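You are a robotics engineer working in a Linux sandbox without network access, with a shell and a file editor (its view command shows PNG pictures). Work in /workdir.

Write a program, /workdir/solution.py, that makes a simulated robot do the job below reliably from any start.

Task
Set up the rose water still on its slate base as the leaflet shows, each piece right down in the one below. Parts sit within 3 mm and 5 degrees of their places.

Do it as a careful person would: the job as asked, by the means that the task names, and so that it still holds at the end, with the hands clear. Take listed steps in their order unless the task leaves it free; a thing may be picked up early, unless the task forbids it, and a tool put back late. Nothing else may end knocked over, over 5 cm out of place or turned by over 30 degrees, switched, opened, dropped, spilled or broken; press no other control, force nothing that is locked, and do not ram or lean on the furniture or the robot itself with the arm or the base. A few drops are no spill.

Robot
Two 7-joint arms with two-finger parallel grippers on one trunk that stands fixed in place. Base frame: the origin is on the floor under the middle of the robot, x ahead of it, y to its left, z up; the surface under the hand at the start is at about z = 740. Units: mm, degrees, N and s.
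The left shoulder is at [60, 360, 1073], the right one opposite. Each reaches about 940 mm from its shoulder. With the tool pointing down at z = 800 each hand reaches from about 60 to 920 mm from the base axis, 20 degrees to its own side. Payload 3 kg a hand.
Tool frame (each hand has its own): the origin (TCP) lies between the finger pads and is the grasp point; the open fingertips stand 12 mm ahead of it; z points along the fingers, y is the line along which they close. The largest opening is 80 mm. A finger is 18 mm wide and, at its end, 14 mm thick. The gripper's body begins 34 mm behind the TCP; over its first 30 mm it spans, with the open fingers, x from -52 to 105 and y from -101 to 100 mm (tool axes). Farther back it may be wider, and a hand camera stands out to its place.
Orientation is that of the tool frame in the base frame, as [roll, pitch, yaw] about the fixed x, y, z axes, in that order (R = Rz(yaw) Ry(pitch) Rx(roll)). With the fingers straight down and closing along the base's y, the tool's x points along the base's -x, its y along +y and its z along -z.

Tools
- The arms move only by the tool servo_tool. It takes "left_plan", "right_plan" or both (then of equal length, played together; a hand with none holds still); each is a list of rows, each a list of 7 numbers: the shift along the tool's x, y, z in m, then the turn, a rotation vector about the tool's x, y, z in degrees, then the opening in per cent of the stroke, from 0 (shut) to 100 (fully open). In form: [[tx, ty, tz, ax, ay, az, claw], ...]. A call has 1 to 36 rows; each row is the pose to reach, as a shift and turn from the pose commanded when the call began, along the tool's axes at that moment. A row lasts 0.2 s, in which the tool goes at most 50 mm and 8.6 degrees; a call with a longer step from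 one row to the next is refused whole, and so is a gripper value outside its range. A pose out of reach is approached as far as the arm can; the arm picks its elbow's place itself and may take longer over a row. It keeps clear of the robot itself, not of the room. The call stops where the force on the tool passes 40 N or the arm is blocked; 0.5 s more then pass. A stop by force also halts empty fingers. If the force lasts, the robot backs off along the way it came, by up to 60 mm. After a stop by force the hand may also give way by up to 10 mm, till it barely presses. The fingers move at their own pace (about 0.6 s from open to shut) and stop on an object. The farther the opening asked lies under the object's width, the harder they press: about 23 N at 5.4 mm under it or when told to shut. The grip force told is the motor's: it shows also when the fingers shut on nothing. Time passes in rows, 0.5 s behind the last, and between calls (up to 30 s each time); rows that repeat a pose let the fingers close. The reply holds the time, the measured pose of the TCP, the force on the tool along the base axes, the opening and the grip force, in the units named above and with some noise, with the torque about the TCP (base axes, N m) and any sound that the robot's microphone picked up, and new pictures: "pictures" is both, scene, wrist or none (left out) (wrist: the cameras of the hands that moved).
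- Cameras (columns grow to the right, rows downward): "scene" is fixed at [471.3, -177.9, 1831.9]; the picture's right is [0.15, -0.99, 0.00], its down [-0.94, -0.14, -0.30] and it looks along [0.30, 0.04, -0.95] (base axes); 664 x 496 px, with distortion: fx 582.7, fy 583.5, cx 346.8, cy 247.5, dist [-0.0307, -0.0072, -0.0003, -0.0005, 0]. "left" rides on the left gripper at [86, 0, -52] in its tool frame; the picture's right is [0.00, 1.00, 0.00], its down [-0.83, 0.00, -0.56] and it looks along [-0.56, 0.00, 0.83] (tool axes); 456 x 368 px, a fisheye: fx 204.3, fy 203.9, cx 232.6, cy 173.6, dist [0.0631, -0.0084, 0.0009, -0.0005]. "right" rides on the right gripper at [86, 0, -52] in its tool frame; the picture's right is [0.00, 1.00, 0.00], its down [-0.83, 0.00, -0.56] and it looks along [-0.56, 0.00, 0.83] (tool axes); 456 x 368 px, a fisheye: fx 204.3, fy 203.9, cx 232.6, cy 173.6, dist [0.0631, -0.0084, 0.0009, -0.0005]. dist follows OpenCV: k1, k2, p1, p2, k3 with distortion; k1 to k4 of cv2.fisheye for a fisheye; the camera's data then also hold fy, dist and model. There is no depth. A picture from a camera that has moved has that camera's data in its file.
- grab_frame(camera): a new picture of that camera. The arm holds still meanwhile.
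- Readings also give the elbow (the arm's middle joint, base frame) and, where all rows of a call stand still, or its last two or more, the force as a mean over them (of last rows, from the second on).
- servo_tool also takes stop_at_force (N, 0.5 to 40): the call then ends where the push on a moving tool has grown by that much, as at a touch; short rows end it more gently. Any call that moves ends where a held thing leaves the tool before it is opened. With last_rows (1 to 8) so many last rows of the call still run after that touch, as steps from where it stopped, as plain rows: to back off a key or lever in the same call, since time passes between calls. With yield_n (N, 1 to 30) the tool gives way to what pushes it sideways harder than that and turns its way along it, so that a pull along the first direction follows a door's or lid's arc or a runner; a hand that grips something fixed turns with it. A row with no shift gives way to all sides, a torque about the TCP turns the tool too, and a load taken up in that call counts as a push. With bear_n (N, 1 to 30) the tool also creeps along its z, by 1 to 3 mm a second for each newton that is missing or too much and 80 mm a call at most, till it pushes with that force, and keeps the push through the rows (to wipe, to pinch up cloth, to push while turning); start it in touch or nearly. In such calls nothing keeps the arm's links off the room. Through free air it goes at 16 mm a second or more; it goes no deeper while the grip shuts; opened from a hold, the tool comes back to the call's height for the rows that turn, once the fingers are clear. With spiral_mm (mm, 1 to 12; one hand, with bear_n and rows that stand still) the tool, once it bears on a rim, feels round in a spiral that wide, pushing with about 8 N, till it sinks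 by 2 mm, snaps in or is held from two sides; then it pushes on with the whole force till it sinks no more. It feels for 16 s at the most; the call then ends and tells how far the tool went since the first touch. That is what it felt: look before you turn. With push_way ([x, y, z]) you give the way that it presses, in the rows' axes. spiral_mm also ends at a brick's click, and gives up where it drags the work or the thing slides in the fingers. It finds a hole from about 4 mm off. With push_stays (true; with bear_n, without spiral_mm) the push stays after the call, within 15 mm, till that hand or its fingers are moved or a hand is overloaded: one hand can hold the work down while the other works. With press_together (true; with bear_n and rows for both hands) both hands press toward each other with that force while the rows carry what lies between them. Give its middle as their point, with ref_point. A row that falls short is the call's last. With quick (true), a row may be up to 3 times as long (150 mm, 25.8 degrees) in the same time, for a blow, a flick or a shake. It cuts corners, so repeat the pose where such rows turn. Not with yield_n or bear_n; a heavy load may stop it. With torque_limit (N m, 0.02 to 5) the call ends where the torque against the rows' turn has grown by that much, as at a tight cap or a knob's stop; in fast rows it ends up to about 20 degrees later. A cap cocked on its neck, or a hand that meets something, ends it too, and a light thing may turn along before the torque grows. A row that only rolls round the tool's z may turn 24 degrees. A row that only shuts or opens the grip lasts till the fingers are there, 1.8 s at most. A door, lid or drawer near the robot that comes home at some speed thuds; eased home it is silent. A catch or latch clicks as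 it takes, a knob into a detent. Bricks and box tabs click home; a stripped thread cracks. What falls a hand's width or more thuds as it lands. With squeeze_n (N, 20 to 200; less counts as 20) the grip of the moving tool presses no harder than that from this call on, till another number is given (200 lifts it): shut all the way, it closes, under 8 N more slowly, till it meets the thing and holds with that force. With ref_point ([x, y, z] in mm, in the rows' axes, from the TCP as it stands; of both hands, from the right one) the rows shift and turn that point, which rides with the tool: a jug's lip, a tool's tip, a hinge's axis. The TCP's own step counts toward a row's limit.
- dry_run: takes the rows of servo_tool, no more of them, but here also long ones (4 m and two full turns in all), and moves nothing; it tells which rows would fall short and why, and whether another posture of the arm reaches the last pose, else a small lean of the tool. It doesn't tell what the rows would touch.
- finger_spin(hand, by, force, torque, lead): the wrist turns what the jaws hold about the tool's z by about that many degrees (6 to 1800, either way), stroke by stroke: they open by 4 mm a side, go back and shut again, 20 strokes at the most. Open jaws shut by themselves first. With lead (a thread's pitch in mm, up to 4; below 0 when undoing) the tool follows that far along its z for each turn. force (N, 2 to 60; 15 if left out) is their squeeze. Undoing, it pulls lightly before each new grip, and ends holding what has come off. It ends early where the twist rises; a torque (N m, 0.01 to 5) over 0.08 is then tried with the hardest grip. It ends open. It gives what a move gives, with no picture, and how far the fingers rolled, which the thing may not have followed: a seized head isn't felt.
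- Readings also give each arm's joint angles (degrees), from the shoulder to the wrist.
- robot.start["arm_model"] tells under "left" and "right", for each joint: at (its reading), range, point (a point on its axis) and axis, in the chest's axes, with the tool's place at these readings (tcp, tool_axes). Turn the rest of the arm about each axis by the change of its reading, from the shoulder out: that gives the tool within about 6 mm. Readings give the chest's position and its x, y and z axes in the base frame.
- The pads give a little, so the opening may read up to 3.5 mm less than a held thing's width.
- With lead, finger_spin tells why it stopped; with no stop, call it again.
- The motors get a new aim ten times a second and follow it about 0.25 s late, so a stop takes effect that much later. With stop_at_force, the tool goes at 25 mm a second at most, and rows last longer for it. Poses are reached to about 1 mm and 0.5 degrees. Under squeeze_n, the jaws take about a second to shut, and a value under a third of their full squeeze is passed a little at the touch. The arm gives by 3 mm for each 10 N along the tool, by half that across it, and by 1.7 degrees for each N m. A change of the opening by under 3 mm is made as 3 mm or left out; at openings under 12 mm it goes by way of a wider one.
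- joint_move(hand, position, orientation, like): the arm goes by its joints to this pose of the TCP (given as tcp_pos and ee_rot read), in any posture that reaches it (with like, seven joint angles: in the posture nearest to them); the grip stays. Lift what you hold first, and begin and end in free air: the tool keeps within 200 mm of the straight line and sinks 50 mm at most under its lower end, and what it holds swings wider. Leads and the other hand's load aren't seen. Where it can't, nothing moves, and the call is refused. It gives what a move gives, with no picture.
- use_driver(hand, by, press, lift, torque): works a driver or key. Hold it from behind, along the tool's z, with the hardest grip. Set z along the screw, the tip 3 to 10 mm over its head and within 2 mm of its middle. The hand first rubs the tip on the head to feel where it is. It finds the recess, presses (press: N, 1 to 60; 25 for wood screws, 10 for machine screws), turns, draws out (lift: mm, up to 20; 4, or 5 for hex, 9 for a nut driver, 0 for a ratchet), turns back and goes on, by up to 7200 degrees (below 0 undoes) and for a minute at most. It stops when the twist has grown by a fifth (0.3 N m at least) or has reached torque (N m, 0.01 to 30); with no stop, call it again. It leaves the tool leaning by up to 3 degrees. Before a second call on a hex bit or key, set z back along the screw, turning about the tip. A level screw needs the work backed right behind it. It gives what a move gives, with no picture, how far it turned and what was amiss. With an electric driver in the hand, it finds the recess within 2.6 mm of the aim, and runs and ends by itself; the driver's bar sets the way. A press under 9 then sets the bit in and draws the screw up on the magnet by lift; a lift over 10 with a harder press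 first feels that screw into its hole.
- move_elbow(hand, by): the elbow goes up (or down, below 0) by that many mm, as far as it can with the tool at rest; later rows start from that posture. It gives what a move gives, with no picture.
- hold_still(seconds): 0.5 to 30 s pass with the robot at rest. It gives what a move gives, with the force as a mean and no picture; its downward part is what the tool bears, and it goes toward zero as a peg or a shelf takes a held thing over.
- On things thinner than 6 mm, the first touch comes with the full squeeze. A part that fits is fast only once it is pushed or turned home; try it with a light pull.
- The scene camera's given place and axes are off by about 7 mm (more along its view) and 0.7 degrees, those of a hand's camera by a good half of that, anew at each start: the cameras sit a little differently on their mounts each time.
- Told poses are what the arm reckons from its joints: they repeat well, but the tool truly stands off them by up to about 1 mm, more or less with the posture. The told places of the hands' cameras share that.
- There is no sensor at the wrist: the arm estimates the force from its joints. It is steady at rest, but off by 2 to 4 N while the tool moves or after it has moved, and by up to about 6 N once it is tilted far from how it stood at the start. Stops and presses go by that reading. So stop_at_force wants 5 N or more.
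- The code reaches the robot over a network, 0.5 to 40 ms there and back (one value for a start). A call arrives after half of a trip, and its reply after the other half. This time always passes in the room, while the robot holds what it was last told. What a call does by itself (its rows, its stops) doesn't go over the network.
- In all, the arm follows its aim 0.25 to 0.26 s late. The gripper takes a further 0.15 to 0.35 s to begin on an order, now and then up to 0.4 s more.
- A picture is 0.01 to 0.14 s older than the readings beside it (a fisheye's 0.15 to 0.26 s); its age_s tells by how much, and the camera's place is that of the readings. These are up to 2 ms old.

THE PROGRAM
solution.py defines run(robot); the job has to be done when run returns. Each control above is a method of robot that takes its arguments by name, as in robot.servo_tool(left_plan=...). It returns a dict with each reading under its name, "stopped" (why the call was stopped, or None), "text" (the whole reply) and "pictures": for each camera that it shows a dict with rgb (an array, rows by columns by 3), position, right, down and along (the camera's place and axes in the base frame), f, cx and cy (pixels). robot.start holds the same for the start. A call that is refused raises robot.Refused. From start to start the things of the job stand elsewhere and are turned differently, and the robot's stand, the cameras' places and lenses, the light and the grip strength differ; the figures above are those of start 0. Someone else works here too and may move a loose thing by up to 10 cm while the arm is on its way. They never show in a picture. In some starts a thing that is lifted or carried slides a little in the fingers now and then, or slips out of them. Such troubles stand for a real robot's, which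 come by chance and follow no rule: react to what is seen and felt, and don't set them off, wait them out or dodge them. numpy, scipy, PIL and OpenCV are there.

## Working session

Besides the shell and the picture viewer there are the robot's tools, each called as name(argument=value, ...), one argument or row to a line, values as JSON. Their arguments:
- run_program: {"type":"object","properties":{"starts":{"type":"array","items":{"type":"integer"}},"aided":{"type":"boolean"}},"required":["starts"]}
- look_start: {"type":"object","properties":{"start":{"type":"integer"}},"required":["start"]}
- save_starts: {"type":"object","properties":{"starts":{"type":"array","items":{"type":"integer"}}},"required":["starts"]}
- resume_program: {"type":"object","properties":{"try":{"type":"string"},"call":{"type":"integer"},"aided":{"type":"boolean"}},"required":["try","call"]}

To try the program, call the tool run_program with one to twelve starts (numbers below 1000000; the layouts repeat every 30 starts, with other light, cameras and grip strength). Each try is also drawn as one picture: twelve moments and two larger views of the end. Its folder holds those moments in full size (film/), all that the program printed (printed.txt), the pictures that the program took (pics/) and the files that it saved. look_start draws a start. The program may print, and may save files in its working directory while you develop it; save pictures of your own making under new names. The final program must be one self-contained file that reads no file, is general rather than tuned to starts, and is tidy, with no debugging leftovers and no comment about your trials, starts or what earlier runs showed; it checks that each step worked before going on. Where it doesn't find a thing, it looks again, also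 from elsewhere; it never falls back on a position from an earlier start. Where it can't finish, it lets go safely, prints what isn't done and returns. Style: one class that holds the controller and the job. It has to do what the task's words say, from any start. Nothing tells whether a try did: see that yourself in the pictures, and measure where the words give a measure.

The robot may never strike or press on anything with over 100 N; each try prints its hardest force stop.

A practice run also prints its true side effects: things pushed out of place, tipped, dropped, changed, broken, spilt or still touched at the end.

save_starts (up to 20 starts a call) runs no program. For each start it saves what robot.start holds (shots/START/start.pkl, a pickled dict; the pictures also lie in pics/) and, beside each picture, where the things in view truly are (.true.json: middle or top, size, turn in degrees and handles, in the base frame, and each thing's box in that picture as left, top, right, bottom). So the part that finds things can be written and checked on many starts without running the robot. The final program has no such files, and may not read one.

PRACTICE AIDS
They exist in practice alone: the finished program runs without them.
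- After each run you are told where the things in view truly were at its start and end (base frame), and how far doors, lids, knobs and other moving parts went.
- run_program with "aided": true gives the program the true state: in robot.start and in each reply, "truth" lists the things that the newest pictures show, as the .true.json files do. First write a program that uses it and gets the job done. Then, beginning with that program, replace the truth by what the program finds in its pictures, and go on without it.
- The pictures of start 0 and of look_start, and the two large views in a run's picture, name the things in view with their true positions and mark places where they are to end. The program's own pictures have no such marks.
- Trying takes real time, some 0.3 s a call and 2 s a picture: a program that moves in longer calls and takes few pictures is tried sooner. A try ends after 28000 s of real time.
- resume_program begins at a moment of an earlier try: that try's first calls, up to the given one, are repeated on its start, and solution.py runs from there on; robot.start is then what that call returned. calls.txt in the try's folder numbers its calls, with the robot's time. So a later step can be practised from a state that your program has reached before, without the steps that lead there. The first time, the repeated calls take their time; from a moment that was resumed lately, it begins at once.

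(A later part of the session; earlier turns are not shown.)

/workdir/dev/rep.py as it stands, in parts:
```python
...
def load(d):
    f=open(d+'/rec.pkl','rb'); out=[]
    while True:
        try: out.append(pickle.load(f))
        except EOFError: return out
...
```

View /workdir/runs/042_start172/film.png

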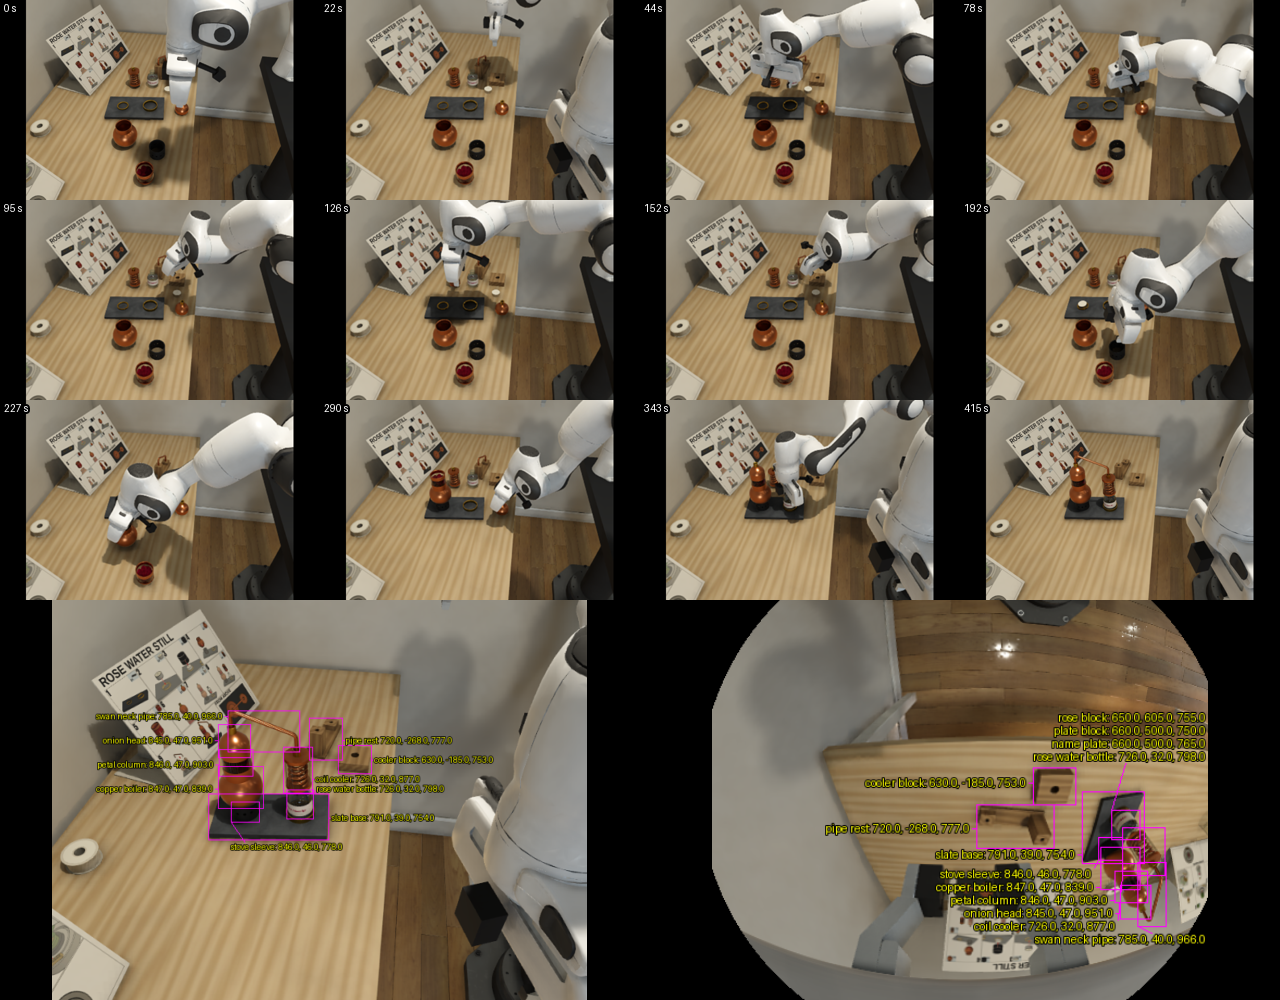

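```bash
cd /workdir && ls; ls dev | head -80; cat runs/042_start172/pics/098_left.json; grep -n "def .*wick\|def .*candle\|def .*tea" solution.py; history 2>/dev/null | tail -3; ls /tmp/*.py 2>/dev/null | head -40
```

```text
__pycache__
dev
layouts.json
mk.sh
pics
runs
shots
solution.py
src
start0
tab.py
a1.py
a2.py
a3.py
a4.py
a5.py
a6.py
a7.py
a8.py
base.py
c9.pkl
chk.py
corr.pkl
d1.py
d2.py
d3.py
d4.py
d5.py
d6.py
d7.py
d8.py
d9.py
drop.py
drop2.py
e1.py
e2.py
e3.py
e40.py
e41.py
e42.py
e43.py
e44.py
e_.py
ed.py
ev.py
f1.py
f2.py
f3.py
f4.py
f5.py
final_037.py
final_042.py
fit.py
flip.py
g1.py
g10.py
g11.py
g12.py
g2.py
g3.py
g4.py
g5.py
g6.py
g7.py
g8.py
g9.py
geo.py
h1.py
h2.py
h3.py
h4.py
h5.py
h6.py
h7.py
h8.py
kin.py
known.py
mc.py
mkdrop.sh
mont.py
off.py
p1.py
p2.py
rep.py
res.py
s1.py
slips.py
sm.py
src_037
src_042
st.py
{"position": [553.0, 150.5, 1007.5], "right": [-0.0034, 1.0, 0.0016], "down": [0.8256, 0.0019, 0.5644], "along": [0.5643, 0.0033, -0.8256], "f": 204.3, "cx": 232.6, "cy": 173.6, "fy": 203.9, "dist": [0.0631, -0.0084, 0.0009, -0.0005], "model": "fisheye", "age_s": 0.212}776:    def shows_wick(self, views, light):
/tmp/e.py
/tmp/e1.py
/tmp/e2.py
/tmp/e3.py
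/tmp/e4.py
/tmp/final_032.py
/tmp/final_037.py
/tmp/t1.py
/tmp/t2.py
/tmp/t3.py
/tmp/t4.py
/tmp/x.py
```

```bash
cd /workdir && python - <<'E'
import json
L=json.load(open('layouts.json'))
print(type(L), len(L))
k=list(L)[0] if isinstance(L,dict) else 0
print(k, str(L[k])[:1500])
E
sed -n 770,800p solution.py; grep -n "RING\|SEAT" solution.py | head -20
```

```text
<class 'dict'> 30
0 {'slate base': {'name': 'slate base', 'centre': [863.0, -39.0, 754.0], 'size': [250.0, 130.0, 28.0], 'yaw': -170.0, 'tilt': 0, 'foot_top_z': [740.0, 768.0], 'box': [274, 157, 342, 278]}, 'tea light': {'name': 'tea light', 'centre': [636.0, -148.0, 748.0], 'size': [38.0, 38.0, 16.0], 'yaw': -158.0, 'tilt': 0, 'foot_top_z': [740.0, 756.0], 'box': [335, 325, 355, 346]}, 'stove sleeve': {'name': 'stove sleeve', 'centre': [747.0, 160.0, 762.0], 'size': [58.0, 58.0, 45.0], 'yaw': 144.0, 'tilt': 0, 'foot_top_z': [740.0, 785.0], 'box': [179, 236, 215, 271]}, 'copper boiler': {'name': 'copper boiler', 'centre': [627.0, 76.0, 786.0], 'size': [92.0, 90.0, 92.0], 'yaw': 87.0, 'tilt': 0, 'foot_top_z': [740.0, 832.0], 'box': [199, 295, 249, 344]}, 'petal column': {'name': 'petal column', 'centre': [639.0, 222.0, 768.0], 'size': [59.0, 59.0, 56.0], 'yaw': 140.0, 'tilt': 0, 'foot_top_z': [740.0, 796.0], 'box': [131, 284, 170, 320]}, 'onion head': {'name': 'onion head', 'centre': [842.0, 280.0, 770.0], 'size': [59.0, 59.0, 60.0], 'yaw': 29.0, 'tilt': 0, 'foot_top_z': [740.0, 800.0], 'box': [135, 187, 167, 217]}, 'rose water bottle': {'name': 'rose water bottle', 'centre': [614.0, -402.0, 782.0], 'size': [54.0, 54.0, 85.0], 'yaw': -39.0, 'tilt': 0, 'foot_top_z': [740.0, 825.0], 'box': [464, 350, 496, 372]}, 'coil cooler': {'name': 'coil cooler', 'centre': [719.0, -178.0, 792.0], 'size': [54.0, 54.0, 105.0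], 'yaw': -118.0, 'tilt': 0, 'foot_top_z': [740.0, 845.0], 'box': [353, 270, 384, 308]}, '

    def shows_white_top(self, views, light):
        """Tells the tea light from the empty ring, whose edges are much the same."""
        top = circle(12, light.shape.height, 8)
        return any(self.probe(view, self.colour_maps(view)['white'], light, top).mean() > .5 for view in views)

    def shows_wick(self, views, light):
        """Tells the tea light's top from its smooth underside, in close views."""
        middle = np.vstack([circle(r, light.shape.height + z, 16) for r in range(4) for z in (0, 2)])
        return any(self.probe(view, view.tensor[..., ::2].sum(2), light, middle).max() > .36 for view in views)

    def rough_places(self, guesses, others, about, count=3):
        """The first few guesses that lie apart from each other, in free places, and near the given place if any."""
        chosen = []
        for guess in guesses:
            middle = self.centre(guess)
            if (middle[0] < 930 and self.is_free(guess, others)
                    and (about is None or np.linalg.norm((middle - about)[:2]) < 130)
                    and all(np.linalg.norm(middle - self.centre(other)) > 50 for other in chosen)):
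                chosen.append(guess)
        return chosen[:count]

    def search_fallen(self, views, layer, name, others, about=None):
        """Likely poses of a part that may have fallen anyhow, on the whole table or about a place."""
        if name == 'pipe':
            return self.search_fallen_pipe(views, layer, others, about)
        ways = [np.eye(3)] + [turn('z', yaw) @ turn('y', tilt) for tilt in TILTS[name].resting
                              for yaw in np.arange(0, 360, 12 / np.sin(np.radians(tilt)))]
        stances = [(self.laid(name, UP, R).p[2] + lift, R) for R in ways[::2] for lift in (0, 16)]
        heights = self.height_map([t for t in others if t.name in ('slate', 'cooler block', 'tea light', *RINGS)])
        found = []
136:RINGS = {'small ring': (-55.3, 0, 16), 'large ring': (65.2, 0, 16)}
719:                taken = (other.shape.round and (other.name not in RINGS or thing.p[2] < TABLE + 5)
799:        heights = self.height_map([t for t in others if t.name in ('slate', 'cooler block', 'tea light', *RINGS)])
988:        below = [t for t in others if t.name in ('slate', 'pipe rest', 'cooler block', *RINGS, *PARTS)
1284:        things.update({name: self.thing(name, p + R @ offset) for name, offset in RINGS.items()})
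1293:        others = [t for t in self.things.values() if t.name != 'slate' and t.name not in RINGS]
1481:        self.fit(views, [self.things[n] for n in ('slate', *RINGS)], [], TURNED, (4, 3, 3, 2, 2),
1527:            for thing in [self.things[name] for name in (*RINGS, *self.seated)]:
1543:        if name not in self.phantoms() or not all(seat in RINGS or seat in self.seated for seat in seats_of(name)):
1805:        for ring, stack in zip(RINGS, STACKS):
1922:        ring = plan.target.p + plan.target.R @ RINGS['large ring']
1925:            trials.append(self.thing('slate', ring - R @ RINGS['large ring'], R))
```

```bash
cd /workdir && cat > /tmp/tea42.py <<'E'
import json,glob,cv2,numpy as np
L=json.load(open('layouts.json'))
def proj(c,P):
    R=np.array([c['right'],c['down'],c['along']]); v=R@(P-np.array(c['position']))
    th=np.arctan2(np.hypot(v[0],v[1]),v[2]); k=c['dist']
    r=th*(1+k[0]*th**2+k[1]*th**4+k[2]*th**6+k[3]*th**8); n=np.hypot(v[0],v[1])+1e-9
    return c['cx']+c['f']*r*v[0]/n, c['cy']+c['fy']*r*v[1]/n, np.linalg.norm(v), np.degrees(th)
rows=[]
for s in range(165,177):
    sl=L[str(s%30)]['slate base']; a=np.radians(sl['yaw'])
    P=np.array([sl['centre'][0]-55.3*np.cos(a), sl['centre'][1]-55.3*np.sin(a), 772.])
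    tiles=[]
    for f in sorted(glob.glob(f'runs/042_start{s}/pics/*_*.json')):
        if 'scene' in f: continue
        c=json.load(open(f)); u,v,d,th=proj(c,P)
        if d<190 and th<40:
            im=cv2.imread(f[:-4]+'png'); h=c['f']*55/d
            M=np.array([[h/60,0,u-h],[0,h/60,v-h]])
            t=cv2.warpAffine(im,M,(120,120),flags=cv2.INTER_CUBIC|cv2.WARP_INVERSE_MAP)
            cv2.putText(t,f'{s}:{f.split("/")[-1][:5]}',(2,11),0,.38,(0,255,255),1); tiles.append(t)
    tiles=tiles[:11]; tiles+= [np.zeros((120,120,3),np.uint8)]*(11-len(tiles))
    rows.append(np.hstack(tiles))
cv2.imwrite('/tmp/tea42.png',np.vstack(rows))
E
python /tmp/tea42.py
```

```text
(no output)
```

View /tmp/tea42.png

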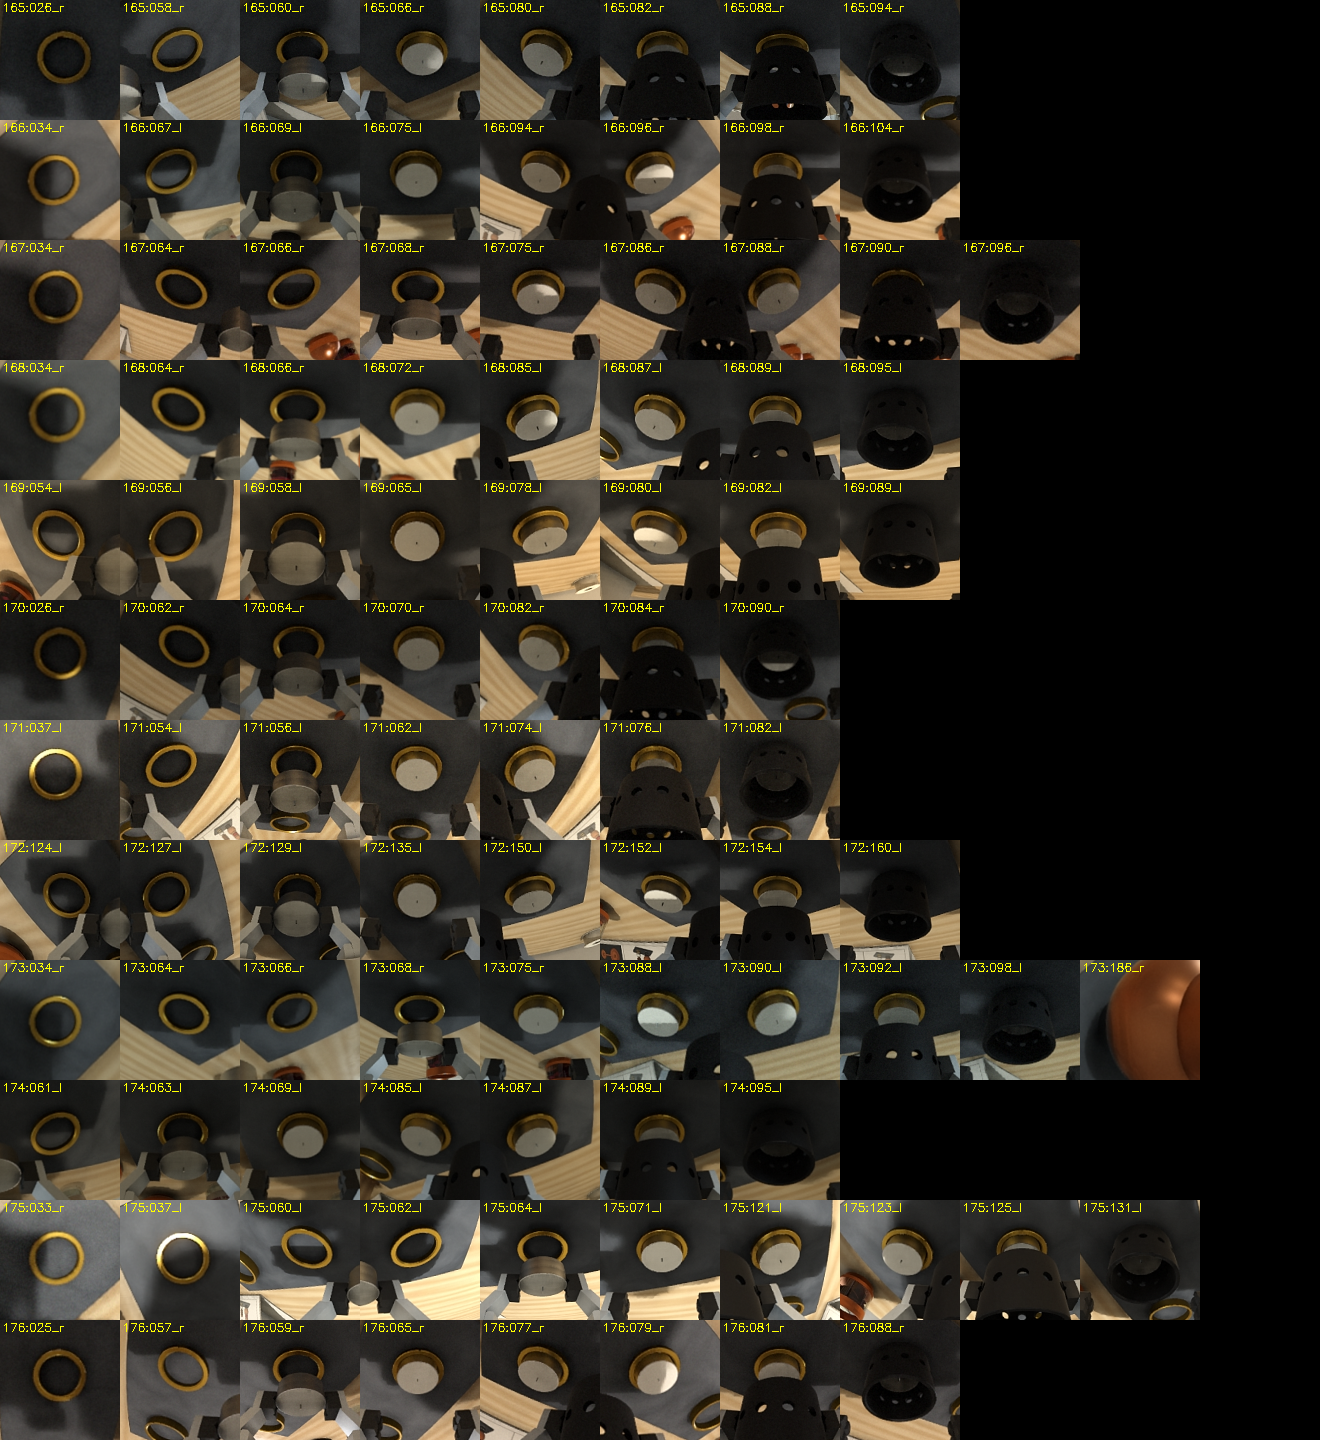

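```bash
cd /workdir && sed -e 's/range(165,177)/(170,172,174)/' -e 's/h\/60/h\/150/g' -e 's/(120,120)/(300,300)/' -e 's/(120,120,3)/(300,300,3)/' -e 's/55\/d/35\/d/' -e 's/tiles=tiles\[:11\]/tiles=tiles[-5:-2]/' -e 's/11-len/3-len/' -e 's/tea42.png/tea42z.png/' /tmp/tea42.py > /tmp/tea42z.py && python /tmp/tea42z.py; ls runs/042_start170/pics/*.png | tail -50 | xargs -n1 basename | tr '\n' ' '; tail -90 runs/042_start170/calls.txt | tr '\n' ';'
```

```text
147_left.png 153_left.png 155_left.png 157_left.png 159_left.png 163_left.png 165_left.png 167_left.png 173_left.png 182_right.png 184_right.png 186_right.png 190_right.png 192_right.png 197_right.png 203_right.png 208_right.png 213_right.png 219_right.png 224_right.png 230_right.png 235_right.png 243_left.png 245_left.png 247_left.png 249_left.png 253_right.png 256_right.png 258_right.png 260_right.png 263_left.png 265_left.png 270_left.png 275_left.png 277_left.png 279_left.png 282_left.png 284_left.png 286_left.png 292_left.png 295_right.png 297_right.png 299_right.png 304_right.png 309_right.png 310_left.png 313_right.png 314_left.png 318_right.png 319_left.png 192 342.5 s servo_tool;193 344.6 s servo_tool;194 346.9 s servo_tool;195 348.2 s servo_tool;196 348.2 s grab_frame;197 349.9 s servo_tool;198 355.4 s servo_tool;199 356.5 s servo_tool;200 358.4 s servo_tool;201 358.4 s grab_frame;202 364.2 s servo_tool;203 365.5 s servo_tool;204 366.6 s joint_move;205 367.6 s joint_move;206 370.0 s servo_tool;207 371.1 s joint_move;208 371.1 s grab_frame;209 372.9 s servo_tool;210 372.9 s grab_frame;211 375.2 s servo_tool;212 375.2 s grab_frame;213 377.1 s servo_tool;214 377.2 s grab_frame;215 380.7 s servo_tool;216 381.6 s joint_move;217 383.8 s servo_tool;218 383.8 s grab_frame;219 385.4 s servo_tool;220 385.4 s grab_frame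;221 387.6 s servo_tool;222 387.6 s grab_frame;223 390.1 s servo_tool;224 390.1 s grab_frame;225 393.8 s servo_tool;226 398.1 s servo_tool;227 398.2 s grab_frame;228 401.1 s servo_tool;229 401.2 s grab_frame;230 404.1 s servo_tool;231 405.6 s joint_move;232 407.1 s joint_move;233 407.1 s grab_frame;234 412.0 s servo_tool;235 413.0 s joint_move;236 413.9 s joint_move;237 414.8 s joint_move;238 414.8 s grab_frame;239 418.4 s servo_tool;240 418.4 s grab_frame;241 420.3 s servo_tool;242 420.3 s grab_frame;243 422.1 s servo_tool;244 424.3 s servo_tool;245 424.3 s grab_frame;246 426.5 s servo_tool;247 426.5 s grab_frame;248 428.1 s servo_tool;249 428.1 s grab_frame;250 430.2 s servo_tool;251 435.4 s servo_tool;252 436.7 s servo_tool;253 438.7 s servo_tool;254 438.7 s grab_frame;255 442.8 s servo_tool;256 446.1 s servo_tool;257 446.2 s grab_frame;258 450.8 s servo_tool;259 450.8 s grab_frame;260 452.1 s servo_tool;261 452.2 s grab_frame;262 453.9 s servo_tool;263 460.5 s servo_tool;264 462.0 s servo_tool;265 462.1 s grab_frame;266 463.7 s servo_tool;267 466.4 s servo_tool;268 467.2 s joint_move;269 468.0 s joint_move;270 468.0 s grab_frame;271 468.2 s grab_frame;272 471.3 s servo_tool;273 476.6 s servo_tool;274 476.6 s grab_frame;275 476.6 s grab_frame;276 479.5 s servo_tool;277 481.4 s servo_tool;278 481.4 s grab_frame;279 481.5 s grab_frame;280 484.4 s servo_tool;281 488.6 s servo_tool;
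```

View /tmp/tea42z.png

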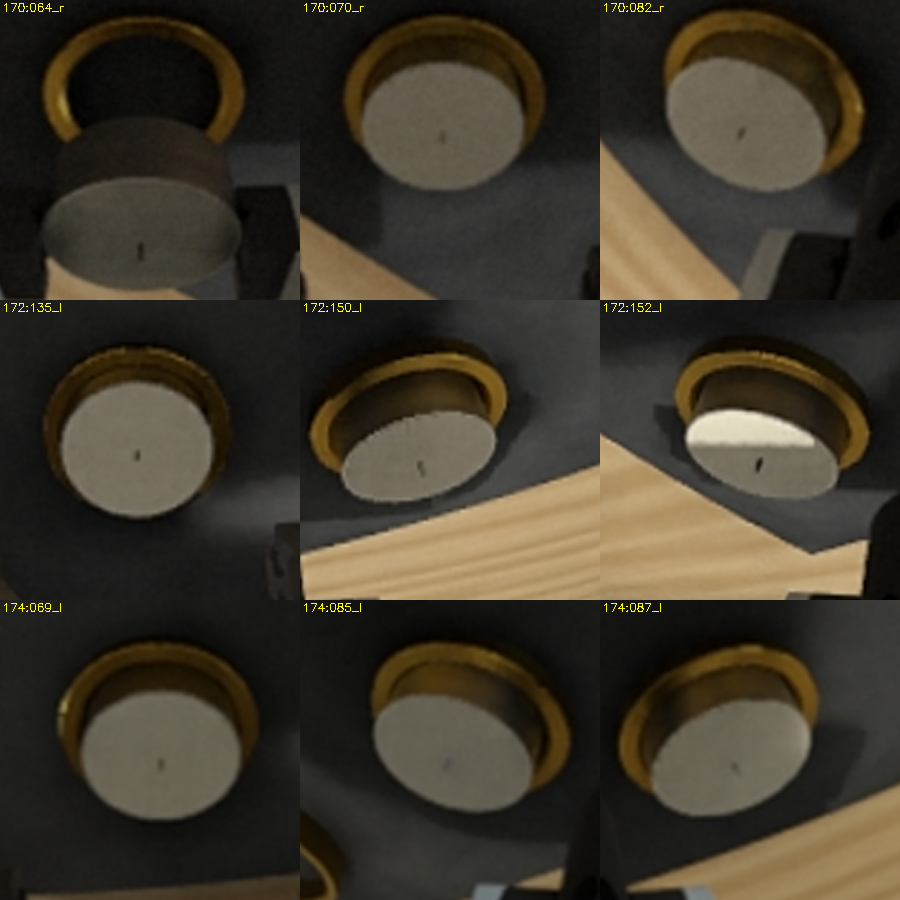

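View /workdir/runs/042_start170/film.png

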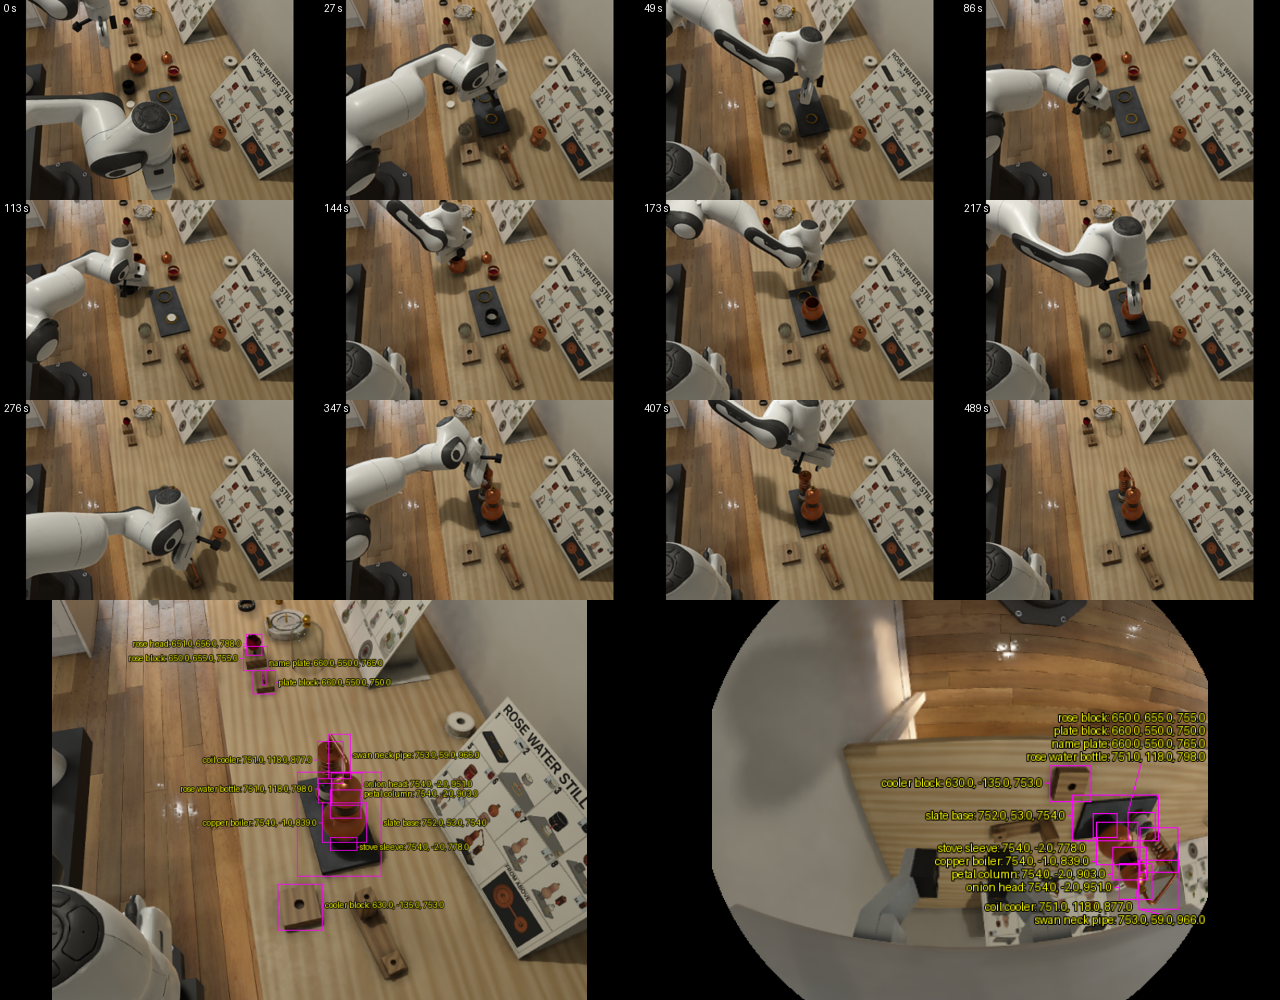

